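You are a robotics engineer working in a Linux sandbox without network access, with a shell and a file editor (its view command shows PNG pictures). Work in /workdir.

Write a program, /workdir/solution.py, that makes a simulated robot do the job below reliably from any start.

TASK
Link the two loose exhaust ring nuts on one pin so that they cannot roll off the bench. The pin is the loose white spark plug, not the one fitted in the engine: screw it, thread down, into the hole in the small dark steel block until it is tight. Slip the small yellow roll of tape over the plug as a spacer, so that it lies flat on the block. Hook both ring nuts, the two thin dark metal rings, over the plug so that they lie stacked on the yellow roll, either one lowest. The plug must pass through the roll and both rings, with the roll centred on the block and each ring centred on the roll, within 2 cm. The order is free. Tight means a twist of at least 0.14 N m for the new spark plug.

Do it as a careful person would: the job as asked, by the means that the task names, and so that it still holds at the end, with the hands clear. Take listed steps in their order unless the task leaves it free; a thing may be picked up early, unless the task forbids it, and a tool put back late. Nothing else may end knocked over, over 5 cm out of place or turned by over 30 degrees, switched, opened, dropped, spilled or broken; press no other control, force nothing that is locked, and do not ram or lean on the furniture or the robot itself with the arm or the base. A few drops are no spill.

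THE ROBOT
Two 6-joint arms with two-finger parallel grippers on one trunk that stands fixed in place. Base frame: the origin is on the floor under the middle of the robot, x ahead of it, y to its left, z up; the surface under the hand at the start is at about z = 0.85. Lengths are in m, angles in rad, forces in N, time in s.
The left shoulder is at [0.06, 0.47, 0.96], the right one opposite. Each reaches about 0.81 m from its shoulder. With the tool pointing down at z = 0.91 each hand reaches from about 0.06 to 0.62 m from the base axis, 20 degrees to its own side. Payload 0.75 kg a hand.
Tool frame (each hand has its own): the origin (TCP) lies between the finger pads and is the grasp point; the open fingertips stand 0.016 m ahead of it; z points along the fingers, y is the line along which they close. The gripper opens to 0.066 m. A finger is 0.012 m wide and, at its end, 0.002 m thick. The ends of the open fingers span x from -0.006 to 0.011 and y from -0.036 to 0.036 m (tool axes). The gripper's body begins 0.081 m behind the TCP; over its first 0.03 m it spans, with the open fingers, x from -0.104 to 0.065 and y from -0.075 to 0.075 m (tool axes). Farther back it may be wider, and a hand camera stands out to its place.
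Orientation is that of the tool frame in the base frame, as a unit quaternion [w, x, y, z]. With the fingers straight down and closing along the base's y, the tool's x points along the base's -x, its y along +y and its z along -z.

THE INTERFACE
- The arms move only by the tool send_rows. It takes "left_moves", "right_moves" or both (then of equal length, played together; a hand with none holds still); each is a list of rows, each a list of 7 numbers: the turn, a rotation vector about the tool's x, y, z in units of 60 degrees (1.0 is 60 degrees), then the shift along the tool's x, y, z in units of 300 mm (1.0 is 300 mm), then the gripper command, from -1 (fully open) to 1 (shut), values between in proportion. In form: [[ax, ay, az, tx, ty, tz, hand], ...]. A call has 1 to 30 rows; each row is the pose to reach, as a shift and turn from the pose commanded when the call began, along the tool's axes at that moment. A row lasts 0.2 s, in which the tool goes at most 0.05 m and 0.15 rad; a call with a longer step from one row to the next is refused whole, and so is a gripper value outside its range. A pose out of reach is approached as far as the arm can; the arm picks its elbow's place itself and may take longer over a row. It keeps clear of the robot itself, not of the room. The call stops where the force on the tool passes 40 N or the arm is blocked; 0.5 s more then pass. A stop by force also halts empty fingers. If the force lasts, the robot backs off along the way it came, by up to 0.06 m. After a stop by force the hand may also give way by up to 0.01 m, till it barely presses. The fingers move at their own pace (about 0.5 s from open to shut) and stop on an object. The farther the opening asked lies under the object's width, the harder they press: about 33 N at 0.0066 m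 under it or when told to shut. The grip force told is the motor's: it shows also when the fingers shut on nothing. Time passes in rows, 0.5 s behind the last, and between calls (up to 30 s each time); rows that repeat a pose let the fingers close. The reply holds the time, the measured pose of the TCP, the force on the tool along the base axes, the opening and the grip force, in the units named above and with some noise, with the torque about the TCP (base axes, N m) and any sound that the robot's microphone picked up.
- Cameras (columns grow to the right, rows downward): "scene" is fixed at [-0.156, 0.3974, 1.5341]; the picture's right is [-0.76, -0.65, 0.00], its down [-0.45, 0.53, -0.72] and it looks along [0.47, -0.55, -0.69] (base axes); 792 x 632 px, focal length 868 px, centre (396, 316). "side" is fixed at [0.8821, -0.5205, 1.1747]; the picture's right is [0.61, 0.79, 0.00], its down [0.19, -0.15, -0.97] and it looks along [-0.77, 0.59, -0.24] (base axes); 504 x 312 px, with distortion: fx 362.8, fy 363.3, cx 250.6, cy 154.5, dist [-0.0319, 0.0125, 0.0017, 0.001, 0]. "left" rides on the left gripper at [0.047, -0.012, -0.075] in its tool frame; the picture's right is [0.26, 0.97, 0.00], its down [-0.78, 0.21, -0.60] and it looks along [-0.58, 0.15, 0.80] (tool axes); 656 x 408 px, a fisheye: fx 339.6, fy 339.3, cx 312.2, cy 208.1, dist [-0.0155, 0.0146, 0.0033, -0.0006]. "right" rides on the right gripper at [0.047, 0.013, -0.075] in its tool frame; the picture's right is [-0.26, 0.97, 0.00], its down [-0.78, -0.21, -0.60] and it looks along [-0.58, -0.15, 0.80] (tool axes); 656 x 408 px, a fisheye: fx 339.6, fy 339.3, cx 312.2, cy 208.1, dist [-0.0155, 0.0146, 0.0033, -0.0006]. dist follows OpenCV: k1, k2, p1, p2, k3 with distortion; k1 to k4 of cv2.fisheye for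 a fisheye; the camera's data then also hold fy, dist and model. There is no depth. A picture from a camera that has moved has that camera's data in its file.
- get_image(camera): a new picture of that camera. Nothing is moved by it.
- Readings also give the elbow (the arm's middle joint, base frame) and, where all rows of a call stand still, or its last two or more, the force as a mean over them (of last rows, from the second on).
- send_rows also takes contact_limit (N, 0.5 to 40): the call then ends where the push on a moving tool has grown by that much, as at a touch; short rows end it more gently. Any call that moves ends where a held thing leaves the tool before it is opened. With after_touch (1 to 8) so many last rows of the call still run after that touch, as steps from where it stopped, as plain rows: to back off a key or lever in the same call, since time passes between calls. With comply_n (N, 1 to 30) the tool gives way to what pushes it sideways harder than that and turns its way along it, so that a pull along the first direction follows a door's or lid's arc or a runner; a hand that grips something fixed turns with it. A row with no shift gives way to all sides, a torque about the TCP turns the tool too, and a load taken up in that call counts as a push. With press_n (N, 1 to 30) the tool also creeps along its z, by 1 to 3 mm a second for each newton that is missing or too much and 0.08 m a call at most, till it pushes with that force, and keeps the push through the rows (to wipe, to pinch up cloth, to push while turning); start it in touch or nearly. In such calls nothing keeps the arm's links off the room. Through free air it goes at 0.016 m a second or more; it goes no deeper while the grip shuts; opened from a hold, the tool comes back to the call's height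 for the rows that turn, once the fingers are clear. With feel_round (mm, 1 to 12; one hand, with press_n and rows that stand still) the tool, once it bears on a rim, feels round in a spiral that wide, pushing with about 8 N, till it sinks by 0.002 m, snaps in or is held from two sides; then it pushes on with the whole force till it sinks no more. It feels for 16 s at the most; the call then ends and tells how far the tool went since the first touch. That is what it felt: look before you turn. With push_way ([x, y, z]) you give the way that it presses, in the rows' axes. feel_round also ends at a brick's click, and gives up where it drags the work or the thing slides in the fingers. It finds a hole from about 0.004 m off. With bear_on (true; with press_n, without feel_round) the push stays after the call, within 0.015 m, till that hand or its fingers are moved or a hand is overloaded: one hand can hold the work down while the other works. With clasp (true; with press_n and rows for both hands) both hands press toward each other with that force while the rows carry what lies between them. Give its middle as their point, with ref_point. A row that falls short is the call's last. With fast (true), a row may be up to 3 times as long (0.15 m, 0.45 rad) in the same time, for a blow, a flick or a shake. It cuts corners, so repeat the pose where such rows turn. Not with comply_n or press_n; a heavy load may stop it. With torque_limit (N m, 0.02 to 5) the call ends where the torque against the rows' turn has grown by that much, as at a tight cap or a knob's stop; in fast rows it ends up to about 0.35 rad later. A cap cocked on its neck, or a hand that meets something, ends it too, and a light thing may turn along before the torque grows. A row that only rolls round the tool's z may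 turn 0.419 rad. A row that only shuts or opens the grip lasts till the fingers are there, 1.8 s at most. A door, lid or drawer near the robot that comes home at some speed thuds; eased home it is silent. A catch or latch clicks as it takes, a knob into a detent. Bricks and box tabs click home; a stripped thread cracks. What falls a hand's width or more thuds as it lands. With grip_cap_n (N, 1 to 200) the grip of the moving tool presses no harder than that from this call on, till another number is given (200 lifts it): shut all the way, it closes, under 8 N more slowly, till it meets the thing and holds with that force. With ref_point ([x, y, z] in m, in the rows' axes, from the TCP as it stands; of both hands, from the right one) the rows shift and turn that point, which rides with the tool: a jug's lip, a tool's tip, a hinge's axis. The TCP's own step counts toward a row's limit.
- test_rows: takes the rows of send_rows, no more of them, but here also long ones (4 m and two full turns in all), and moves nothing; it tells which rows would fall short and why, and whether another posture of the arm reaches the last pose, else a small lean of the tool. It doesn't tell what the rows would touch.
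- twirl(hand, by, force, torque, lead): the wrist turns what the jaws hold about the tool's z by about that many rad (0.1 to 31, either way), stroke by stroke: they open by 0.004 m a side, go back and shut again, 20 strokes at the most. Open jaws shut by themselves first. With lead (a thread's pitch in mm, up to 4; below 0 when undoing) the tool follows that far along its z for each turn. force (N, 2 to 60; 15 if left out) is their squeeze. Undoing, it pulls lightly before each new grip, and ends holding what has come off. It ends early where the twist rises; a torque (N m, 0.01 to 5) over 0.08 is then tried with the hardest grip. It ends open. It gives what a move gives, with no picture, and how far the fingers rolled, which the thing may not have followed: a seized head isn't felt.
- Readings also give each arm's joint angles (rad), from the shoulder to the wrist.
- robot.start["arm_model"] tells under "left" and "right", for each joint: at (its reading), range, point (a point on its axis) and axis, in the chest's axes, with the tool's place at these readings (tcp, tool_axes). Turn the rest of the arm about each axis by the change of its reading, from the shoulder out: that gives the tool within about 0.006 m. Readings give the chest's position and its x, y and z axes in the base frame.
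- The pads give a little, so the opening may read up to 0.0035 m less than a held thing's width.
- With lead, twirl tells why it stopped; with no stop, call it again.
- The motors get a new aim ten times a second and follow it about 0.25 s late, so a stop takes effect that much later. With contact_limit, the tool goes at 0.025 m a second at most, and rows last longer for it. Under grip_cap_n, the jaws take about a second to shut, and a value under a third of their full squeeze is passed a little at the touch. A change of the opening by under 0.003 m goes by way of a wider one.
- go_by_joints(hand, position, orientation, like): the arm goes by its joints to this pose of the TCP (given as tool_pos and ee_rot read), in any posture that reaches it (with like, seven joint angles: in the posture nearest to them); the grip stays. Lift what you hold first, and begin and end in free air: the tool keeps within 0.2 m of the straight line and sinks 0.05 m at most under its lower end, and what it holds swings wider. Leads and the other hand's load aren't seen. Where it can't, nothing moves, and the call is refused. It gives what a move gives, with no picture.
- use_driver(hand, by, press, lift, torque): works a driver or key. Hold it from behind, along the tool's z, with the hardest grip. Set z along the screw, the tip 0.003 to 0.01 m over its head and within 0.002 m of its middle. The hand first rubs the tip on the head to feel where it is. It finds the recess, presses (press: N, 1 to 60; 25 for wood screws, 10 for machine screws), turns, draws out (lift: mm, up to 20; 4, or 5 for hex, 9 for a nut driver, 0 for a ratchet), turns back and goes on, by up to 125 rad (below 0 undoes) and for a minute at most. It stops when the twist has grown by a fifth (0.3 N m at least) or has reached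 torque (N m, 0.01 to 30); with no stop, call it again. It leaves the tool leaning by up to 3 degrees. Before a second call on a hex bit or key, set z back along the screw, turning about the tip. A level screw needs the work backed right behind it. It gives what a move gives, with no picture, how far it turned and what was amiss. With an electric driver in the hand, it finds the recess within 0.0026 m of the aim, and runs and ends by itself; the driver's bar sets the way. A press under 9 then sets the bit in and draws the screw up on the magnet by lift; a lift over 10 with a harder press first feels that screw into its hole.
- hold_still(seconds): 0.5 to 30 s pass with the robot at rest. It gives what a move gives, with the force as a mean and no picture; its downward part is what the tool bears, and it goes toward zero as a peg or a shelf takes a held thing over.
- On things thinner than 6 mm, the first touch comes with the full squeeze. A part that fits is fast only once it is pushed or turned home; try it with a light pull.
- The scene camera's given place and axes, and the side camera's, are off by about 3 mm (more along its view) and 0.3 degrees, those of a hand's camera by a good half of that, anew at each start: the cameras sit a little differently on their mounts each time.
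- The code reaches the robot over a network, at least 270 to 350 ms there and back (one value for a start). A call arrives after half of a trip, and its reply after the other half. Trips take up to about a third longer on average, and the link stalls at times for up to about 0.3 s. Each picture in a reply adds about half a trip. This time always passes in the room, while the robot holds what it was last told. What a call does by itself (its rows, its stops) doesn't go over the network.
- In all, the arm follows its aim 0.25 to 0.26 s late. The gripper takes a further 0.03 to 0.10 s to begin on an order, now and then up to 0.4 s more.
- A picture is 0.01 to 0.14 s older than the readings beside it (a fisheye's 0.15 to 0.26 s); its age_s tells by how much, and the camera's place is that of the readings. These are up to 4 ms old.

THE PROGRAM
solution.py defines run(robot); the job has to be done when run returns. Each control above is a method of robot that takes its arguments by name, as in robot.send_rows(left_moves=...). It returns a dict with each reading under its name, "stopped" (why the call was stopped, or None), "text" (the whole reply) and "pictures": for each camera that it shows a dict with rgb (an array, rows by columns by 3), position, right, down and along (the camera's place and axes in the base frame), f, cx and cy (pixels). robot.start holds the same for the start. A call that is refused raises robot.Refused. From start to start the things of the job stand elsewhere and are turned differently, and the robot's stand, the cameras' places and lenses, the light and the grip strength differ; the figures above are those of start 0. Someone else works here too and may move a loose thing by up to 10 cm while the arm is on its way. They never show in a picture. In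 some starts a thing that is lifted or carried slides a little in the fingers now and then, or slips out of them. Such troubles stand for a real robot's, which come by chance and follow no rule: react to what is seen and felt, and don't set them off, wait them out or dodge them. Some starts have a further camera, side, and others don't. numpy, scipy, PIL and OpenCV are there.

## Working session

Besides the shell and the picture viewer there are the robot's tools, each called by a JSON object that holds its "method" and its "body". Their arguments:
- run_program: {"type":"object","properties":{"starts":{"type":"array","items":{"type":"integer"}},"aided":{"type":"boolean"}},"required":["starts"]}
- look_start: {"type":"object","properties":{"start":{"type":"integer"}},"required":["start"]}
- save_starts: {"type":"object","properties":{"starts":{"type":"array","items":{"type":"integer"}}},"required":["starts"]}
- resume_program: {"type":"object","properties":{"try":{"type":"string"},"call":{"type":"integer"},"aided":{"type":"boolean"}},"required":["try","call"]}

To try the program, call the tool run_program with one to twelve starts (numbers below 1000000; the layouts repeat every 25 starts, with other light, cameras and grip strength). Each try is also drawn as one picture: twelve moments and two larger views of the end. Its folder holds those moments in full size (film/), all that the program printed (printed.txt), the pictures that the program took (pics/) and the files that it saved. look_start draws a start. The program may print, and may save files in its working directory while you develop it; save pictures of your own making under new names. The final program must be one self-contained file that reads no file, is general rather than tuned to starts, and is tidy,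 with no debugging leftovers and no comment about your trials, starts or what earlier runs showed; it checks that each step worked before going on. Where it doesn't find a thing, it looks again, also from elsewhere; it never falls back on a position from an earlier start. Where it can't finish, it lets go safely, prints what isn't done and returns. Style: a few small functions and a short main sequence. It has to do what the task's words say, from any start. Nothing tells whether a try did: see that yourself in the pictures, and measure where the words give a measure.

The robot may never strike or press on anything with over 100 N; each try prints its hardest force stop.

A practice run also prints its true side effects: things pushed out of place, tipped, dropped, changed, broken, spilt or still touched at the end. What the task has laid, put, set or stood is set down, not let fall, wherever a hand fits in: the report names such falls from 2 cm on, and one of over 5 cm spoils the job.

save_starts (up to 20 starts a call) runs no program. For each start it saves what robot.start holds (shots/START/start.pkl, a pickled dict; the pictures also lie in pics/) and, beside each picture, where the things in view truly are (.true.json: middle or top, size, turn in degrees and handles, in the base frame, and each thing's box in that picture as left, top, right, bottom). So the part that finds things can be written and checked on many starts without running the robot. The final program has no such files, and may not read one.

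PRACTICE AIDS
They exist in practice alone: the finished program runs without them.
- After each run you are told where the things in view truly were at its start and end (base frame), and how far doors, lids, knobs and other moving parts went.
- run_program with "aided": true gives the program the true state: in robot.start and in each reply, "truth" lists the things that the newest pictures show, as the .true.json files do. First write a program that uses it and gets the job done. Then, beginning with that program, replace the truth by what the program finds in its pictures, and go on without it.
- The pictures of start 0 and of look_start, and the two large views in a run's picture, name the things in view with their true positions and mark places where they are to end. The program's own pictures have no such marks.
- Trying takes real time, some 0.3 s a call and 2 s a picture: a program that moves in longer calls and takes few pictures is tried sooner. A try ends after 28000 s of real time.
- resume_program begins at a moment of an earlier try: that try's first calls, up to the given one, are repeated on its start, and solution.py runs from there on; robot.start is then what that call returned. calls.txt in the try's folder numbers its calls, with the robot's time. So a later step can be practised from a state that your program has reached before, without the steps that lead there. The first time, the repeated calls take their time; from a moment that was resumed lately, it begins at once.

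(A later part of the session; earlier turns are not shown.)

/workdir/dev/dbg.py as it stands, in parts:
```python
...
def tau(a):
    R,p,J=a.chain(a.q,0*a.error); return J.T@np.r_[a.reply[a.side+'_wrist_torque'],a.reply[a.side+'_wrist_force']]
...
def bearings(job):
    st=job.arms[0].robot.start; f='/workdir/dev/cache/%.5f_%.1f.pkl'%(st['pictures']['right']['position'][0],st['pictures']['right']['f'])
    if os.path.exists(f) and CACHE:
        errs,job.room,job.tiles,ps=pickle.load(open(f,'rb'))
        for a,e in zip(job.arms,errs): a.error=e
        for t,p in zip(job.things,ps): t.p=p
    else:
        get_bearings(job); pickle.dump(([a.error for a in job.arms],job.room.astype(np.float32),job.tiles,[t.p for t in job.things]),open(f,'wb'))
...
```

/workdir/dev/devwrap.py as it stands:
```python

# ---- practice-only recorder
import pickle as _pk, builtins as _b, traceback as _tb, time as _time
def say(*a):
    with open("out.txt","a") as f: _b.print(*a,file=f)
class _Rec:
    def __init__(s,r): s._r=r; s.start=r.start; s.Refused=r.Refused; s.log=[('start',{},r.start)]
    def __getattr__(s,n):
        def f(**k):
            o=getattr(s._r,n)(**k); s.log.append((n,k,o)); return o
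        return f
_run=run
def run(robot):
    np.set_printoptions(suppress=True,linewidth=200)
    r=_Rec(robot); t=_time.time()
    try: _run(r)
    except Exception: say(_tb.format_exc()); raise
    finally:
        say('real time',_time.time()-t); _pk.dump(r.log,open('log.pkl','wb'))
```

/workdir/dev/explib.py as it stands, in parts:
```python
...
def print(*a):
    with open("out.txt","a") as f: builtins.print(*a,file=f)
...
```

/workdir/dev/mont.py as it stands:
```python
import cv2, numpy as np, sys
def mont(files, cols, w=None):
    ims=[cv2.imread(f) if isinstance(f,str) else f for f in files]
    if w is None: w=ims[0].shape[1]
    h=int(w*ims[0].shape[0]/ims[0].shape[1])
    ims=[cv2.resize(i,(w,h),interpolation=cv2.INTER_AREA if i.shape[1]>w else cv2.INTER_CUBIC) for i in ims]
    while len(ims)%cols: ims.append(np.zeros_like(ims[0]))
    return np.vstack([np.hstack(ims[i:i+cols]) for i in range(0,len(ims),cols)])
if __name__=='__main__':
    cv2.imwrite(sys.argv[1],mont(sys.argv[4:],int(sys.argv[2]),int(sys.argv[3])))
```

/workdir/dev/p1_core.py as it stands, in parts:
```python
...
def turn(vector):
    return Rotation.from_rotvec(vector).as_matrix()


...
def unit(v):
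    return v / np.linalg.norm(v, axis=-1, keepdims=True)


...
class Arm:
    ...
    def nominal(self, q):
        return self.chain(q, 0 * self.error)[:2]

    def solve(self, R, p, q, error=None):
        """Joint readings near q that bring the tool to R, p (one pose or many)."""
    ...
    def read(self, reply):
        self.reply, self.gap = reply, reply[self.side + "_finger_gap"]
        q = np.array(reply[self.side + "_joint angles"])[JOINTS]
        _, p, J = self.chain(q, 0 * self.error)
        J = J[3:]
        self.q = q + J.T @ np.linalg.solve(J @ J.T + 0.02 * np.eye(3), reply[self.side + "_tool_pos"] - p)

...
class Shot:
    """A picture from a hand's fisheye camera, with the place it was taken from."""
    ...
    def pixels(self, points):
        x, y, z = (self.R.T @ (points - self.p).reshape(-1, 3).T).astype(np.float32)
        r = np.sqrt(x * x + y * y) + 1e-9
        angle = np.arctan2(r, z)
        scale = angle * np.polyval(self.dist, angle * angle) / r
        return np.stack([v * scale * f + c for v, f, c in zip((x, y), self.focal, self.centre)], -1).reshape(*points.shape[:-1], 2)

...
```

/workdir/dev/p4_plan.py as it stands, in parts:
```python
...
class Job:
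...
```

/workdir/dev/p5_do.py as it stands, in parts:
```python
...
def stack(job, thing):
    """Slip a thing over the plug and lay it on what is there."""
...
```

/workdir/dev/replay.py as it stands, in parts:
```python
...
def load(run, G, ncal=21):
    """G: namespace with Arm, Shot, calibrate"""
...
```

{"method": "run_program", "body": {"starts": [3,6,0,12], "aided": true}}

```text
start 3: the program crashed; ended at 45 s after 28 calls; force stops 0; side effects: none; picture: runs/016_start3/film.png
truly, at the start (base frame, m): spark plug stand middle [0.335, -0.14, 0.861], turned 48.0 degrees; insulating tape middle [0.527, -0.27, 0.86], turned 101.0 degrees; exhaust ring nut middle [0.279, -0.037, 0.854], turned -70.0 degrees; exhaust ring nut middle [0.316, 0.04, 0.855], turned 142.0 degrees; old spark plug middle [0.423, 0.436, 0.969], turned -84.0 degrees; new spark plug middle [0.34, -0.25, 0.887], turned -90.0 degrees; air box cover middle [0.397, 0.188, 1.079], turned -91.0 degrees; rusty footrest bar middle [0.382, 0.427, 0.859], turned -90.0 degrees; flywheel middle [0.341, 0.269, 0.924], turned to 0.4 degrees (shut 0.0, open 360.0); black air filter middle [0.396, 0.187, 1.068], turned -91.0 degrees; sale page middle [0.424, -0.365, 0.85], its own corners [[0.276, -0.218, 0.85], [0.272, -0.507, 0.854], [0.571, -0.513, 0.85], [0.576, -0.223, 0.85]], 100% lying open; headline page middle [0.463, 0.396, 0.85], its own corners [[0.303, 0.568, 0.852], [0.258, 0.282, 0.85], [0.623, 0.224, 0.85], [0.668, 0.51, 0.854]], 100% lying open; moped engine middle [0.425, 0.22, 0.953], turned -90.0 degrees; brake arm middle [0.562, 0.244, 1.033], turned to -0.0 degrees (shut 0.0, open 25.0); drive sprocket middle [0.339, 0.157, 0.929], turned to 0.0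 degrees (shut 0.0, open 360.0); front wheel middle [0.622, 0.294, 1.029], turned -90.0 degrees
truly, at the end (base frame, m): spark plug stand middle [0.335, -0.14, 0.861], turned 48.0 degrees; insulating tape middle [0.527, -0.27, 0.86], turned 101.0 degrees; exhaust ring nut middle [0.279, -0.037, 0.854], turned -70.0 degrees; exhaust ring nut middle [0.316, 0.04, 0.855], turned 142.0 degrees; new spark plug middle [0.335, -0.14, 0.907], turned -69.0 degrees; yellow-edged page middle [0.407, 0.089, 0.85], its own corners [[0.29, 0.241, 0.85], [0.274, -0.048, 0.85], [0.523, -0.063, 0.85], [0.54, 0.227, 0.85]], 100% lying open; sale page middle [0.424, -0.365, 0.85], its own corners [[0.276, -0.218, 0.85], [0.272, -0.507, 0.854], [0.571, -0.513, 0.85], [0.576, -0.223, 0.85]], 100% lying open; oil filler cap middle [0.456, 0.128, 1.029], turned -90.0 degrees; taped carton middle [0.588, -0.014, 0.881], turned -91.0 degrees; air box cover middle [0.397, 0.188, 1.079], turned -91.0 degrees; drive sprocket middle [0.339, 0.157, 0.929], turned to 0.0 degrees (shut 0.0, open 360.0); black air filter middle [0.396, 0.187, 1.068], turned -91.0 degrees; black saddle middle [0.611, -0.045, 0.986], turned -91.0 degrees; flywheel middle [0.341, 0.269, 0.924], turned to 0.4 degrees (shut 0.0, open 360.0); old spark plug middle [0.423, 0.436, 0.969], turned -84.0 degrees; gear lever middle [0.316, 0.175, 0.865], turned to -0.0 degrees (shut 0.0, open 24.0)
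truly, parts that move: flywheel turns from 0 (shut) to 360 (open) degrees: 0.4 at the start, 0.4 to 0.4 on the way, 0.4 at the end; brake arm turns from 0 (shut) to 25 (open) degrees: -0 at the start, -0 to -0 on the way, -0 at the end; drive sprocket turns from 0 (shut) to 360 (open) degrees: 0 at the start, 0 to 0 on the way, 0 at the end; gear lever turns from 0 (shut) to 24 (open) degrees: -0 at the start, -0 to -0 on the way, -0 at the end; yellow latch turns from 0 (shut) to 80 (open) degrees: -0 at the start, -0 to -0 on the way, -0 at the end; left red clip turns from 0 (shut) to 80 (open) degrees: -0 at the start, -0 to -0 on the way, -0 at the end; right red clip turns from 0 (shut) to 80 (open) degrees: -0 at the start, -0 to -0 on the way, -0 at the end
Traceback (most recent call last):
  File "solution.py", line 901, in run
    try: _run(r)
         ~~~~^^^
  File "solution.py", line 858, in run
    screw_plug(job)
    ~~~~~~~~~~^^^^^
  File "solution.py", line 844, in screw_plug
    turns = see_plug(job, arm, R)
  File "solution.py", line 803, in see_plug
    raise Setback("the plug is not in the block")
<run_path>.Setback: the plug is not in the block

start 6: the program crashed; ended at 17 s after 9 calls; force stops 0; side effects: plug new tipped; picture: runs/016_start6/film.png
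truly, at the start (base frame, m): spark plug stand middle [0.365, -0.052, 0.861], turned 141.0 degrees; insulating tape middle [0.603, -0.099, 0.86], turned -164.0 degrees; exhaust ring nut middle [0.333, 0.059, 0.854], turned 168.0 degrees; exhaust ring nut middle [0.331, 0.123, 0.855], turned 104.0 degrees; new spark plug middle [0.39, -0.15, 0.887], turned -90.0 degrees; drive sprocket middle [0.389, 0.257, 0.929], turned to 0.0 degrees (shut 0.0, open 360.0); black air filter middle [0.446, 0.287, 1.068], turned -91.0 degrees; air box cover middle [0.447, 0.288, 1.079], turned -91.0 degrees; oil filler cap middle [0.506, 0.228, 1.029], turned -90.0 degrees; gear lever middle [0.366, 0.275, 0.865], turned to -0.0 degrees (shut 0.0, open 24.0); yellow-edged page middle [0.457, 0.189, 0.85], its own corners [[0.34, 0.341, 0.85], [0.324, 0.051, 0.85], [0.573, 0.037, 0.85], [0.59, 0.327, 0.85]], 100% lying open; moped engine middle [0.475, 0.32, 0.953], turned -90.0 degrees; sale page middle [0.474, -0.265, 0.85], its own corners [[0.326, -0.118, 0.85], [0.321, -0.407, 0.854], [0.621, -0.413, 0.85], [0.626, -0.123, 0.85]], 100% lying open; flywheel middle [0.391, 0.369, 0.924], turned to 0.4 degrees (shut 0.0, open 360.0); advert page middle [0.437, 0.29, 0.85], its own corners [[0.296, 0.408, 0.85], [0.289, 0.183, 0.853], [0.578, 0.172, 0.85], [0.586, 0.397, 0.85]], 100% lying open; black saddle middle [0.661, 0.055, 0.986], turned -91.0 degrees
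truly, at the end (base frame, m): spark plug stand middle [0.365, -0.052, 0.861], turned 141.0 degrees; insulating tape middle [0.603, -0.099, 0.86], turned -164.0 degrees; exhaust ring nut middle [0.333, 0.059, 0.854], turned 168.0 degrees; exhaust ring nut middle [0.331, 0.123, 0.855], turned 104.0 degrees; new spark plug middle [0.426, -0.127, 0.86], turned -36.0 degrees; sale page middle [0.474, -0.265, 0.85], its own corners [[0.326, -0.118, 0.85], [0.322, -0.408, 0.854], [0.621, -0.413, 0.85], [0.626, -0.123, 0.85]], 100% lying open; air box cover middle [0.447, 0.288, 1.079], turned -91.0 degrees; black air filter middle [0.446, 0.287, 1.068], turned -91.0 degrees; yellow latch middle [0.715, -0.154, 0.93], turned to -0.0 degrees (shut 0.0, open 80.0); flywheel middle [0.391, 0.369, 0.924], turned to 0.4 degrees (shut 0.0, open 360.0); left red clip middle [0.721, -0.199, 0.954], turned to -0.0 degrees (shut 0.0, open 80.0); drive sprocket middle [0.389, 0.257, 0.929], turned to 0.0 degrees (shut 0.0, open 360.0); right red clip middle [0.721, -0.249, 0.954], turned to -0.0 degrees (shut 0.0, open 80.0); taped carton middle [0.639, 0.086, 0.881], turned -91.0 degrees; yellow-edged page middle [0.457, 0.189, 0.85], its own corners [[0.34, 0.341, 0.85], [0.324, 0.051, 0.85], [0.573, 0.037, 0.85], [0.59, 0.327, 0.85]], 100% lying open; black saddle middle [0.661, 0.055, 0.986], turned -91.0 degrees
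truly, parts that move: drive sprocket turns from 0 (shut) to 360 (open) degrees: 0 at the start, 0 to 0 on the way, 0 at the end; gear lever turns from 0 (shut) to 24 (open) degrees: -0 at the start, -0 to -0 on the way, -0 at the end; flywheel turns from 0 (shut) to 360 (open) degrees: 0.4 at the start, 0.4 to 0.4 on the way, 0.4 at the end; yellow latch turns from 0 (shut) to 80 (open) degrees: -0 at the start, -0 to -0 on the way, -0 at the end; left red clip turns from 0 (shut) to 80 (open) degrees: -0 at the start, -0 to -0 on the way, -0 at the end; right red clip turns from 0 (shut) to 80 (open) degrees: -0 at the start, -0 to -0 on the way, -0 at the end
Traceback (most recent call last):
  File "solution.py", line 901, in run
    try: _run(r)
         ~~~~^^^
  File "solution.py", line 857, in run
    insert_plug(job)
    ~~~~~~~~~~~^^^^^
  File "solution.py", line 762, in insert_plug
    arm, lean = pick_up(job, job.plug)
                ~~~~~~~^^^^^^^^^^^^^^^
  File "solution.py", line 711, in pick_up
    arm.move(R, look)
    ~~~~~~~~^^^^^^^^^
  File "solution.py", line 164, in move
    self.go()
    ~~~~~~~^^
  File "solution.py", line 147, in go
    raise Setback(self.reply["stopped"])
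<run_path>.Setback: stopped in row 5 (right hand): the held thing left the tool; the commanded pose is now the measured one

start 0: the program crashed; ended at 144 s after 74 calls; force stops 0; side effects: insulating tape is still touched; picture: runs/016_start0/film.png
truly, at the start (base frame, m): spark plug stand middle [0.428, -0.013, 0.861], turned 177.0 degrees; insulating tape middle [0.445, -0.203, 0.86], turned -161.0 degrees; exhaust ring nut middle [0.328, 0.097, 0.855], turned 167.0 degrees; exhaust ring nut middle [0.316, 0.14, 0.855], turned 142.0 degrees; oil filler cap middle [0.456, 0.228, 1.029], turned -90.0 degrees; air box cover middle [0.397, 0.288, 1.079], turned -91.0 degrees; black air filter middle [0.396, 0.287, 1.068], turned -91.0 degrees; new spark plug middle [0.34, -0.15, 0.887], turned -90.0 degrees; drive sprocket middle [0.339, 0.257, 0.929], turned to 0.0 degrees (shut 0.0, open 360.0); yellow-edged page middle [0.407, 0.189, 0.85], its own corners [[0.29, 0.341, 0.85], [0.274, 0.051, 0.85], [0.523, 0.037, 0.85], [0.54, 0.327, 0.85]], 100% lying open; gear lever middle [0.316, 0.275, 0.865], turned to -0.0 degrees (shut 0.0, open 24.0); moped engine middle [0.425, 0.32, 0.953], turned -90.0 degrees; sale page middle [0.424, -0.265, 0.85], its own corners [[0.276, -0.118, 0.85], [0.272, -0.407, 0.854], [0.571, -0.413, 0.85], [0.576, -0.123, 0.85]], 100% lying open; advert page middle [0.387, 0.29, 0.85], its own corners [[0.246, 0.408, 0.85], [0.239, 0.183, 0.853], [0.528, 0.173, 0.85], [0.536, 0.397, 0.85]], 100% lying open; flywheel middle [0.341, 0.369, 0.924], turned to 0.4 degrees (shut 0.0, open 360.0); black saddle middle [0.607, 0.054, 0.986], turned -90.0 degrees
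truly, at the end (base frame, m): spark plug stand middle [0.407, -0.054, 0.861], turned 166.0 degrees; insulating tape middle [0.418, -0.049, 0.909], turned -124.0 degrees; exhaust ring nut middle [0.328, 0.097, 0.855], turned 167.0 degrees; exhaust ring nut middle [0.316, 0.14, 0.855], turned 142.0 degrees; new spark plug middle [0.407, -0.054, 0.906], turned -91.0 degrees; taped carton middle [0.588, 0.085, 0.881], turned -90.0 degrees; sale page middle [0.424, -0.266, 0.85], its own corners [[0.276, -0.118, 0.85], [0.271, -0.408, 0.854], [0.571, -0.413, 0.85], [0.576, -0.123, 0.85]], 100% lying open; black saddle middle [0.607, 0.054, 0.986], turned -90.0 degrees; yellow-edged page middle [0.407, 0.189, 0.85], its own corners [[0.29, 0.341, 0.85], [0.274, 0.051, 0.85], [0.523, 0.037, 0.85], [0.54, 0.327, 0.85]], 100% lying open; air box cover middle [0.397, 0.288, 1.079], turned -91.0 degrees; yellow latch middle [0.665, -0.154, 0.93], turned to -0.0 degrees (shut 0.0, open 80.0); black air filter middle [0.396, 0.287, 1.068], turned -91.0 degrees; left red clip middle [0.671, -0.199, 0.954], turned to -0.0 degrees (shut 0.0, open 80.0); flywheel middle [0.341, 0.369, 0.924], turned to 0.4 degrees (shut 0.0, open 360.0); oil filler cap middle [0.456, 0.228, 1.029], turned -90.0 degrees; drive sprocket middle [0.339, 0.257, 0.929], turned to 0.0 degrees (shut 0.0, open 360.0)
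truly, parts that move: drive sprocket turns from 0 (shut) to 360 (open) degrees: 0 at the start, 0 to 0 on the way, 0 at the end; gear lever turns from 0 (shut) to 24 (open) degrees: -0 at the start, -0 to -0 on the way, -0 at the end; flywheel turns from 0 (shut) to 360 (open) degrees: 0.4 at the start, 0.4 to 0.4 on the way, 0.4 at the end; brake arm turns from 0 (shut) to 25 (open) degrees: -0 at the start, -0 to -0 on the way, -0 at the end; yellow latch turns from 0 (shut) to 80 (open) degrees: -0 at the start, -0 to -0 on the way, -0 at the end; left red clip turns from 0 (shut) to 80 (open) degrees: -0 at the start, -0 to -0 on the way, -0 at the end; right red clip turns from 0 (shut) to 80 (open) degrees: -0 at the start, -0 to -0 on the way, -0 at the end; tool box lid turns from 0 (shut) to 100 (open) degrees: -0 at the start, -0 to -0 on the way, -0 at the end
Traceback (most recent call last):
  File "solution.py", line 901, in run
    try: _run(r)
         ~~~~^^^
  File "solution.py", line 859, in run
    stack(job, job.tape)
    ~~~~~^^^^^^^^^^^^^^^
  File "solution.py", line 785, in stack
    arm.settle(*upright(arm, R, foot + 0.02 * UP), 0.0015)
    ~~~~~~~~~~^^^^^^^^^^^^^^^^^^^^^^^^^^^^^^^^^^^^^^^^^^^^
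  File "solution.py", line 175, in settle
    raise Setback("the hand is held up")
<run_path>.Setback: the hand is held up

start 12: the program crashed; ended at 56 s after 30 calls; force stops 0; side effects: none; picture: runs/016_start12/film.png
truly, at the start (base frame, m): spark plug stand middle [0.333, -0.052, 0.861], turned -10.0 degrees; insulating tape middle [0.458, -0.275, 0.86], turned -5.0 degrees; exhaust ring nut middle [0.305, 0.061, 0.855], turned 0.0 degrees; exhaust ring nut middle [0.316, 0.14, 0.855], turned 142.0 degrees; sale page middle [0.424, -0.265, 0.85], its own corners [[0.276, -0.118, 0.85], [0.272, -0.407, 0.854], [0.571, -0.413, 0.85], [0.576, -0.123, 0.85]], 100% lying open; oil filler cap middle [0.456, 0.228, 1.029], turned -90.0 degrees; drive sprocket middle [0.339, 0.257, 0.929], turned to 0.0 degrees (shut 0.0, open 360.0); black air filter middle [0.396, 0.287, 1.068], turned -91.0 degrees; air box cover middle [0.397, 0.288, 1.079], turned -91.0 degrees; new spark plug middle [0.34, -0.15, 0.887], turned -90.0 degrees; yellow-edged page middle [0.407, 0.189, 0.85], its own corners [[0.29, 0.341, 0.85], [0.274, 0.051, 0.85], [0.523, 0.037, 0.85], [0.54, 0.327, 0.85]], 100% lying open; gear lever middle [0.316, 0.275, 0.865], turned to -0.0 degrees (shut 0.0, open 24.0); right red clip middle [0.671, -0.249, 0.954], turned to -0.0 degrees (shut 0.0, open 80.0); left red clip middle [0.671, -0.199, 0.954], turned to -0.0 degrees (shut 0.0, open 80.0); moped engine middle [0.425, 0.32, 0.953], turned -90.0 degrees; advert page middle [0.387, 0.29, 0.85], its own corners [[0.246, 0.408, 0.85], [0.239, 0.183, 0.853], [0.528, 0.172, 0.85], [0.536, 0.397, 0.85]], 100% lying open
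truly, at the end (base frame, m): spark plug stand middle [0.332, -0.052, 0.861], turned -10.0 degrees; insulating tape middle [0.458, -0.275, 0.86], turned -5.0 degrees; exhaust ring nut middle [0.305, 0.061, 0.855], turned 0.0 degrees; exhaust ring nut middle [0.316, 0.14, 0.855], turned 142.0 degrees; new spark plug middle [0.332, -0.052, 0.907], turned -42.0 degrees; air box cover middle [0.397, 0.288, 1.079], turned -91.0 degrees; black air filter middle [0.396, 0.287, 1.068], turned -91.0 degrees; sale page middle [0.424, -0.265, 0.85], its own corners [[0.276, -0.118, 0.85], [0.272, -0.407, 0.854], [0.571, -0.413, 0.85], [0.576, -0.123, 0.85]], 100% lying open; yellow-edged page middle [0.407, 0.189, 0.85], its own corners [[0.29, 0.341, 0.85], [0.274, 0.051, 0.85], [0.523, 0.037, 0.85], [0.54, 0.327, 0.85]], 100% lying open; flywheel middle [0.341, 0.369, 0.924], turned to 0.4 degrees (shut 0.0, open 360.0); taped carton middle [0.588, 0.085, 0.881], turned -90.0 degrees; oil filler cap middle [0.456, 0.228, 1.029], turned -90.0 degrees; drive sprocket middle [0.339, 0.257, 0.929], turned to 0.0 degrees (shut 0.0, open 360.0); black saddle middle [0.609, 0.055, 0.986], turned -90.0 degrees; gear lever middle [0.316, 0.275, 0.865], turned to -0.0 degrees (shut 0.0, open 24.0); yellow latch middle [0.665, -0.154, 0.93], turned to -0.0 degrees (shut 0.0, open 80.0)
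truly, parts that move: drive sprocket turns from 0 (shut) to 360 (open) degrees: 0 at the start, 0 to 0 on the way, 0 at the end; gear lever turns from 0 (shut) to 24 (open) degrees: -0 at the start, -0 to -0 on the way, -0 at the end; right red clip turns from 0 (shut) to 80 (open) degrees: -0 at the start, -0 to -0 on the way, -0 at the end; left red clip turns from 0 (shut) to 80 (open) degrees: -0 at the start, -0 to -0 on the way, -0 at the end; flywheel turns from 0 (shut) to 360 (open) degrees: 0.4 at the start, 0.4 to 0.4 on the way, 0.4 at the end; yellow latch turns from 0 (shut) to 80 (open) degrees: -0 at the start, -0 to -0 on the way, -0 at the end
Traceback (most recent call last):
  File "solution.py", line 901, in run
    try: _run(r)
         ~~~~^^^
  File "solution.py", line 858, in run
    screw_plug(job)
    ~~~~~~~~~~^^^^^
  File "solution.py", line 844, in screw_plug
    turns = see_plug(job, arm, R)
  File "solution.py", line 803, in see_plug
    raise Setback("the plug is not in the block")
<run_path>.Setback: the plug is not in the block
```

```bash
cd /workdir/dev; sed -i 's/except Exception: say(_tb.format_exc()); raise/except Exception: say(_tb.format_exc()[-500:])/' devwrap.py; cd ../runs; for s in 3 6 12; do echo "== $s"; grep -v '^ *File\|^    [a-z~^]\|Traceback' 016_start$s/out.txt | cut -c1-170; done; echo == 0; grep -v '^ *File\|^    [a-z~^]\|Traceback' 016_start0/out.txt | cut -c1-150 | head -48
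```

```text
== 3
  grip plug right 10 39 cost 0.2
  travel left bow 0 risk 0.3
  travel right bow 0 risk 0.2
  confirm plug [-0.  -0.1  0. ] 0.49
  at grip t 12.4 miss [ 0.4 -0.4 -0.2] [-0.  -0.1  0.1] gap 0.0401
  gripped t 13.9 miss [ 1.  -0.4  0. ] [-0.1 -0.3  0.2] gap 0.019
  place 51 cost 0.1
  travel right bow 0 risk 0.0
  hold [-1.2  0.8 -1.1] [-0.  -0.7  0. ] 0.52 0.019
  hold [-5.3 -0.6  0.5] [ 0.8 -2.7 -0.1] 0.54 0.019
  confirm block [-0.4 -0.3  0. ] 0.67
  pressed [0.58 0.04 0.82] 0 [-1.6, -1.7, 10.6]
  over hole [-0.72  0.44  4.04]
      truth [('stand', [0.335, -0.14, 0.861], 48.0), ('tape', [0.527, -0.27, 0.86], 101.0), ('nut', [0.279, -0.037, 0.854], -70.0), ('nut', [0.316, 0.04, 0.855], 142.0), 
  pressed [ 0.56  0.17 -0.84] 0 [3.8, 3.7, 12.2]
      truth [('stand', [0.335, -0.14, 0.861], 48.0), ('tape', [0.527, -0.27, 0.86], 101.0), ('nut', [0.279, -0.037, 0.854], -70.0), ('nut', [0.316, 0.04, 0.855], 142.0), 
  sweep right lean 0 101 119.99999999999999 cost 0.9
  travel right bow 0 risk 0.3
         ~~~~^^^
<run_path>.Setback: the plug is not in the block

real time 76.30768370628357
== 6
  grip plug right 0 44 cost 0.1
  travel left bow 0 risk 0.5
  travel right bow 0 risk 0.5
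  confirm plug [0.6 0.1 0. ] 0.53
  at grip t 13.3 miss [0.6 0.1 0.6] [-0.  -0.4 -0.1] gap 0.04
  gripped t 14.7 miss [-0.1  0.4  1. ] [-0.1 -0.2 -0.1] gap 0.0189
         ~~~~^^^
                ~~~~~~~^^^^^^^^^^^^^^^
<run_path>.Setback: stopped in row 5 (right hand): the held thing left the tool; the commanded pose is now the measured one

real time 25.008251428604126
== 12
  grip plug right 10 49 cost 0.2
  travel left bow 0 risk 0.6
  travel right bow 0 risk 0.1
  confirm plug [-0.  -0.8  0. ] 0.51
  at grip t 12.2 miss [0.2 0.7 0.1] [ 0.2 -0.  -0.1] gap 0.04
  gripped t 13.7 miss [0.9 0.3 0.1] [-0.  -0.2 -0.1] gap 0.0211
  place 57 cost 0.1
  travel right bow 0 risk 0.0
  hold [-1.8  0.3 -0.5] [-0.  -1.6  0. ] 0.52 0.0211
  hold [-2.  -0.4 -0.1] [ 0.5 -1.2 -0.1] 0.52 0.0211
  confirm block [-0.  0.  0.] 0.69
  pressed [2.12 1.16 0.18] 0 [7.8, 12.8, 14.8]
  over hole [0.41 0.86 5.59]
      truth [('stand', [0.333, -0.052, 0.861], -10.0), ('tape', [0.458, -0.275, 0.86], -5.0), ('nut', [0.305, 0.061, 0.855], 0.0), ('nut', [0.316, 0.14, 0.855], 142.0), (
  pressed [-0.1  -0.22  0.32] 0 [3.1, 5.0, 12.3]
      truth [('stand', [0.333, -0.052, 0.861], -10.0), ('tape', [0.458, -0.275, 0.86], -5.0), ('nut', [0.305, 0.061, 0.855], 0.0), ('nut', [0.316, 0.14, 0.855], 142.0), (
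  pressed [-1.55 -1.77  0.01] 0.003 [9.1, 15.4, 8.5]
      truth [('stand', [0.333, -0.052, 0.861], -10.0), ('tape', [0.458, -0.275, 0.86], -5.0), ('nut', [0.305, 0.061, 0.855], 0.0), ('nut', [0.316, 0.14, 0.855], 142.0), (
  pressed [-0.04 -1.79 -1.3 ] 0.005 [9.5, 14.5, 8.7]
      truth [('stand', [0.333, -0.052, 0.861], -10.0), ('tape', [0.458, -0.275, 0.86], -5.0), ('nut', [0.305, 0.061, 0.855], 0.0), ('nut', [0.316, 0.14, 0.855], 142.0), (
  sweep right lean 0 117 119.99999999999999 cost 0.5
  travel right bow 0 risk 0.5
         ~~~~^^^
<run_path>.Setback: the plug is not in the block

real time 102.58762264251709
== 0
  grip plug right 20 49 cost 0.7
  travel left bow 0 risk 1.0
  travel right bow 0 risk 0.5
  confirm plug [0.3 0.9 0. ] 0.52
  at grip t 14.3 miss [0.5 0.3 0.6] [0.1 0.1 0.2] gap 0.0401
  gripped t 15.7 miss [0.7 0.3 0.6] [-0.1  0.1  0.1] gap 0.0211
  place 41 cost 0.4
  travel right bow 0 risk 0.0
  hold [-0.4  0.8 -0.9] [-0.7 -0.2  0.3] 0.49 0.0211
  hold [-0.2  0.8 -1.8] [-0.2 -2.3  0.1] 0.51 0.0211
  confirm block [ 0.4 -0.2  0. ] 0.68
  pressed [1.41 1.32 0.74] 0 [3.5, 5.4, 7.1]
  over hole [ 0.75 -1.17  3.7 ]
      truth [('stand', [0.427, -0.013, 0.861], 177.0), ('tape', [0.445, -0.203, 0.86], -161.0), ('nut', [0.328, 0.097, 0.855], 167.0), ('nut', [0.316,
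  pressed [ 0.24 -0.24  0.95] 0 [1.0, 2.4, 4.8]
      truth [('stand', [0.428, -0.014, 0.861], 177.0), ('tape', [0.445, -0.203, 0.86], -161.0), ('nut', [0.328, 0.097, 0.855], 167.0), ('nut', [0.316,
  pressed [-1.27 -3.54 -1.01] 0.003 [5.1, 7.4, -1.0]
      truth [('stand', [0.428, -0.016, 0.861], -173.0), ('tape', [0.445, -0.203, 0.86], -161.0), ('nut', [0.328, 0.097, 0.855], 167.0), ('nut', [0.316
  sweep right lean 30 91 59.99999999999999 cost 5.3
  travel right bow 0 risk 0.5
  plug seen [ 0.42304089 -0.01624268  0.87218791] 0.36
   stroke t 68.0 twist -0.01 tau 0.17 0.0187 [-5.  -7.  -3.3] [-3.6, -10.4, 14.2]
      truth [('stand', [0.416, -0.023, 0.861], -173.0), ('tape', [0.445, -0.203, 0.86], -161.0), ('nut', [0.328, 0.097, 0.855], 167.0), ('nut', [0.316
   stroke t 75.5 twist 0.08 tau 0.15 0.0187 [-0.9 -8.3  4.6] [-2.4, -11.9, 17.5]
   stroke t 82.5 twist 0.14 tau 0.08 0.0187 [  2.  -11.4   4.5] [-3.0, -15.2, 18.5]
   stroke t 89.5 twist 0.09 tau 0.14 0.0065 [  6.5 -15.4   5.9] [-1.7, -17.7, 17.5]
   stroke t 96.6 twist 0.18 tau 0.09 0.0046 [ 10.1 -19.9   4.4] [-2.2, -21.9, 19.8]
   stroke t 103.6 twist 0.34 tau -0.04 0.0022 [ 12.5 -23.2   4.7] [-2.3, -22.7, 21.7]
      truth [('stand', [0.407, -0.055, 0.861], 166.0), ('tape', [0.445, -0.203, 0.86], -161.0), ('nut', [0.328, 0.097, 0.855], 167.0), ('nut', [0.316,
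  grip tape right 20 35 cost 0.9
  travel right bow 0 risk 0.1
  confirm tape [-0.1  1.2  0. ] 0.50
  at grip t 118.7 miss [ 0.7  0.3 -0. ] [ 0.2 -0.1 -0.1] gap 0.066
  gripped t 120.7 miss [ 1.  -0.2 -0. ] [ 0.2 -0.  -0.1] gap 0.0588
  place 81 cost 0.6
  travel right bow 0 risk 0.1
  hold [ 0.7  0.3 -1.4] [ 0.1 -1.2 -0. ] 0.56 0.0588
  hold [ 1.   0.5 -1.9] [-0.1 -0.9  0. ] 0.57 0.0588
  confirm plug [-8.5 -1.5  0. ] 0.09
  moved to [ 0.41724046 -0.05017269  0.85      ] 0.48
  place 71 cost 16.5
  travel right bow 0 risk 0.1
  hold [ 0.  -0.1  0. ] [ 0.3  0.1 -0.1] 0.53 0.0588
  hold [ 0.1 -0.1 -0.1] [ 0.3  0.4 -0.1] 0.53 0.0588
  confirm plug [ 0.7 -1.3  0. ] 0.49
      truth [('stand', [0.407, -0.054, 0.861], 166.0), ('tape', [0.419, -0.052, 0.941], -124.0), ('nut', [0.328, 0.097, 0.855], 167.0), ('nut', [0.316
         ~~~~^^^
<run_path>.Setback: the hand is held up
```

```bash
cd /workdir/runs; ls 016_start3/pics/*right.png | tr '\n' ' '; tail -3 016_start6/calls.txt | cut -c1-300; cd ../dev; python3 - <<'EOF'
import pickle,cv2,numpy as np
from mont import mont
ims=[]
for r,idx in (('016_start3',(1,-2,-1)),('016_start12',(1,-2,-1)),('016_start0',(1,5,6))):
    log=pickle.load(open(f'../runs/{r}/log.pkl','rb'))
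    P=[o['pictures']['right']['rgb'] for n,k,o in log if n=='get_image']
    ims+=[(255*(P[i][:330,110:510,::-1]/255)**0.7).astype(np.uint8) for i in idx]
cv2.imwrite('m1.png',mont(ims,3,480))
log=pickle.load(open(f'../runs/016_start6/log.pkl','rb')); print(log[-1][2]['text'][:900])
EOF
```

```text
016_start3/pics/000_right.png 016_start3/pics/004_right.png 016_start3/pics/013_right.png 016_start3/pics/027_right.png 016_start3/pics/030_right.png 016_start3/pics/035_right.png 7 13.3 s send_rows
8 14.7 s send_rows
9 16.9 s send_rows
t: 16.9
left_tool_pos: [0.1647, 0.3633, 1.1601]
left_ee_rot: [0.021, 0.002, 1.0, 0.0]
left_wrist_force: [1.2, -0.1, 2.5]
left_wrist_torque: [0.22, 0.27, 0.0]
left_finger_gap: 0.066
left_grasp_force: 0.0
left_joint angles: [0.836, -0.635, 0.0, 1.784, -0.033, 1.965, 0.819]
left_elbow: [-0.027, 0.5669, 1.2372]
right_tool_pos: [0.3848, -0.1446, 0.957]
right_ee_rot: [-0.01, -0.355, 0.934, 0.038]
right_wrist_force: [-4.5, -3.2, -3.1]
right_wrist_torque: [0.21, -0.31, -0.05]
right_finger_gap: 0.0
right_grasp_force: 25.8
right_joint angles: [0.752, 0.37, 0.0, 1.41, 0.079, 1.353, 0.007]
right_elbow: [0.1799, -0.358, 1.2181]
right joints allow a turn about the tool's z of: [2.967, -2.967]
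chest position: [0.0, 0.0001, 0.96]
chest axes: [[1.0, 0.0, 0.0], [0.0, 1.0, 0.0], [0.0, 0.0, 1.0]]
stopped in row 5 (right hand): the held thing left the tool; the commanded pose is now the measured one
```

View /workdir/dev/m1.png

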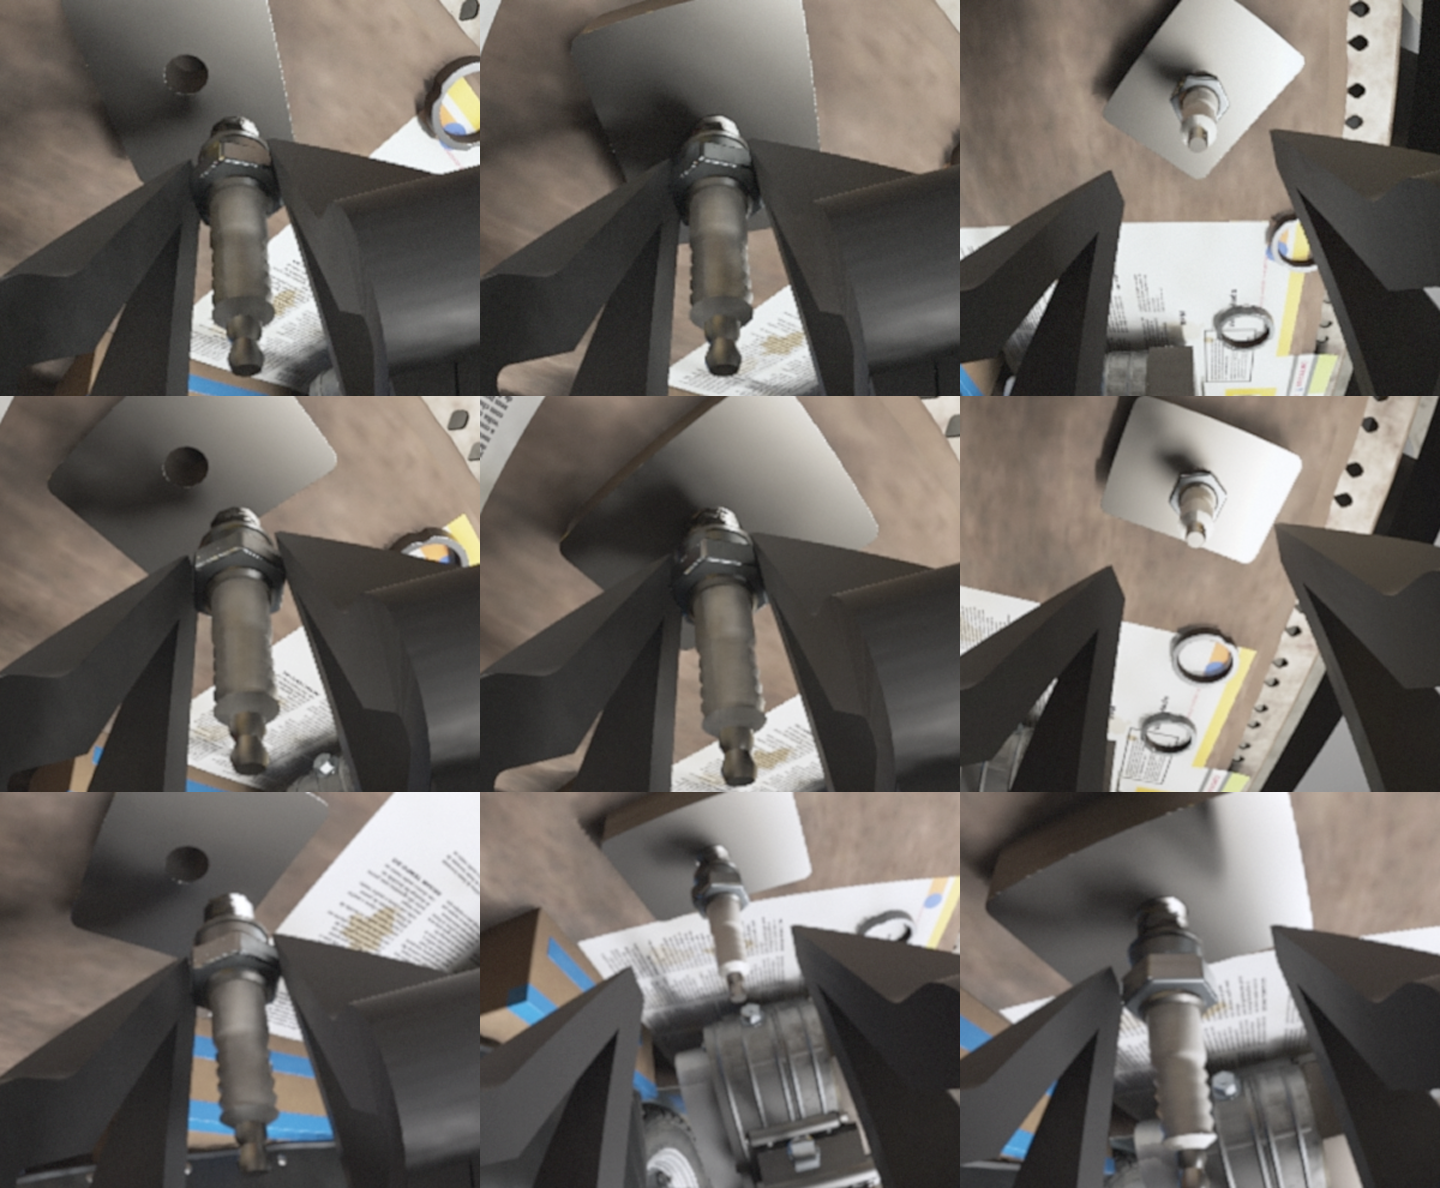

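```bash
cd /workdir/dev; cat > lib.py <<'EOF'
for f in('p1_core.py','p2_see.py','p3_map.py','p4_plan.py','p5_do.py','dbg.py'): exec(open('/workdir/dev/'+f).read())
import pickle,sys,os,time,warnings,glob
from mont import mont
warnings.simplefilter('ignore'); say=print
np.set_printoptions(suppress=True,linewidth=200,precision=4)
def load(run):
    """job, shots, calls: calls = (side, command, q, reply)"""
    log=pickle.load(open(f'/workdir/runs/{run}/log.pkl','rb'))
    class R: start=log[0][2]
    job=Job(R); arms={a.side:a for a in job.arms}; st=R.start
    f=f'/workdir/runs/{run}/bearings.pkl'
    if not os.path.exists(f): f='/workdir/dev/cache/%.5f_%.1f.pkl'%(st['pictures']['right']['position'][0],st['pictures']['right']['f'])
    errs,job.room,job.tiles,ps=pickle.load(open(f,'rb'))
    for a,e in zip(job.arms,errs): a.error=e
    for t,p in zip(job.things,ps): t.p=p
    shots=[]; calls=[]
    for i,(n,k,o) in enumerate(log[1:]):
        if n=='get_image':
            if k['camera'] in arms:
                s=Shot(arms[k['camera']],o['pictures'][k['camera']]); s.truth=o.get('truth'); s.call=i+1; s.t=job.arms[0].reply['t']; s.gap=s.arm.gap; shots.append(s)
        elif 'left_tool_pos' in o:
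            for a in job.arms:
                a.read(o); m=k.get(a.side+'_moves')
                if m:
                    R0,p0=a.nominal(a.command); m=np.array(m[-1])
                    a.command=a.q.copy() if o['stopped'] else a.solve(R0@turn(m[:3]*np.radians(60)),p0+R0@m[3:6]*0.3,a.q,0*a.error)
                    calls.append((a.side,a.command.copy(),a.q.copy(),tau(a),o))
    job.log=log
    return job,shots,calls
def tr(truth,name): return [np.array(t['centre']) for t in truth if t['name']==name]
def draw(shape,shot,R,p,size=110,zoom=3):
    axes=R
    if shape.round:
        across=unit(np.cross(R[:,2],shot.p-p)); axes=np.stack([np.cross(across,R[:,2]),across,R[:,2]],-1)
    uv=shot.pixels(shape.points@axes.T+p)[shape.outline]; c=(uv.reshape(-1,2).max(0)+uv.reshape(-1,2).min(0))/2
    M=np.array([[zoom,0,zoom*(size/2-c[0])],[0,zoom,zoom*(size/2-c[1])]],float)
    im=cv2.warpAffine((255*(shot.rgb[...,::-1]/255)**0.7).astype(np.uint8),M,(int(size*zoom),int(size*zoom)),flags=cv2.INTER_CUBIC)
    for u in uv.reshape(-1,2): cv2.circle(im,tuple(int(v) for v in (M@np.r_[u,1])*16),14,(0,0,255),-1,cv2.LINE_AA,4)
    return im
EOF
cat > an30.py <<'EOF'
exec(open('lib.py').read())
for run in ('016_start0','016_start3','016_start12'):
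    job,shots,calls=load(run)
    C=[c for c in calls if c[0]=='right' and not c[4]['stopped']]
    D=np.array([c[1]-c[2] for c in C]); T=np.array([c[3] for c in C])
    print(run,len(C))
    for k in range(6):
        a=np.polyfit(D[:,k],T[:,k],1); print('  joint',k,'K %.1f'%a[0],'off %.2f'%a[1],'res %.3f'%np.std(np.polyval(a,D[:,k])-T[:,k]),'range',np.round(D[:,k].min()*1e3),np.round(D[:,k].max()*1e3))
job,shots,calls=load('016_start0')
for c in calls:
    if 60<c[4]['t']<105: print(c[4]['t'],np.round((c[1]-c[2])*1e3),np.round(c[3],2))
EOF
python3 an30.py
```

```text
016_start0 60
  joint 0 K -177.5 off -0.17 res 0.715 range -6.0 42.0
  joint 1 K -135.1 off -1.37 res 2.837 range -43.0 77.0
  joint 2 K -377.3 off 1.37 res 2.245 range -12.0 34.0
  joint 3 K -49.8 off -0.18 res 0.315 range -20.0 19.0
  joint 4 K 45.3 off -0.08 res 2.453 range -14.0 29.0
  joint 5 K -1.1 off 0.03 res 0.074 range -11.0 20.0
016_start3 22
  joint 0 K -59.7 off -0.08 res 0.351 range -8.0 4.0
  joint 1 K -78.4 off -0.16 res 1.932 range -37.0 19.0
  joint 2 K -364.8 off 0.67 res 1.842 range -13.0 17.0
  joint 3 K 9.7 off -0.05 res 0.166 range -1.0 11.0
  joint 4 K 24.4 off 0.38 res 1.845 range -10.0 9.0
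  joint 5 K -0.2 off -0.00 res 0.049 range -18.0 4.0
016_start12 22
  joint 0 K -105.6 off -0.14 res 0.354 range -6.0 2.0
  joint 1 K -55.1 off -0.86 res 3.065 range -40.0 15.0
  joint 2 K -435.7 off 0.92 res 2.930 range -14.0 17.0
  joint 3 K -29.3 off 0.27 res 0.130 range 4.0 17.0
  joint 4 K 151.1 off 0.19 res 2.801 range -9.0 6.0
  joint 5 K 1.5 off -0.00 res 0.038 range -9.0 0.0
60.5 [ -0. -28.   6.  -2.  -4.  -2.] [-0.89  0.62 -3.19  0.26 -2.49  0.04]
61.7 [ -0. -31.   6.   4.   2.  -0.] [-0.74  1.13 -2.81  0.04 -2.79 -0.07]
62.9 [ -0. -33.   6.   5.  -5.  -1.] [-0.97  2.09 -1.64 -0.08 -2.27 -0.  ]
68.0 [ 4. 50.  9.  4. 25.  0.] [-1.89 -7.94 -2.63 -0.47  0.43  0.17]
75.5 [11. 63.  9.  7. 29.  5.] [-3.03 -9.95 -3.86 -0.97  0.29  0.15]
82.5 [17. 62. 11. 10. 22.  9.] [ -3.93 -10.29  -3.29  -1.18   0.9    0.08]
89.5 [26. 63. 16. 14. 13.  6.] [-5.49 -9.65 -2.55 -1.36  1.37  0.14]
96.6 [35. 62. 13. 19. 11. 11.] [ -6.83 -10.43  -2.02  -1.56   2.24   0.09]
103.6 [42. 67.  6. 17. 16. 20.] [ -7.01 -11.2   -2.28  -1.64   2.4   -0.04]
```

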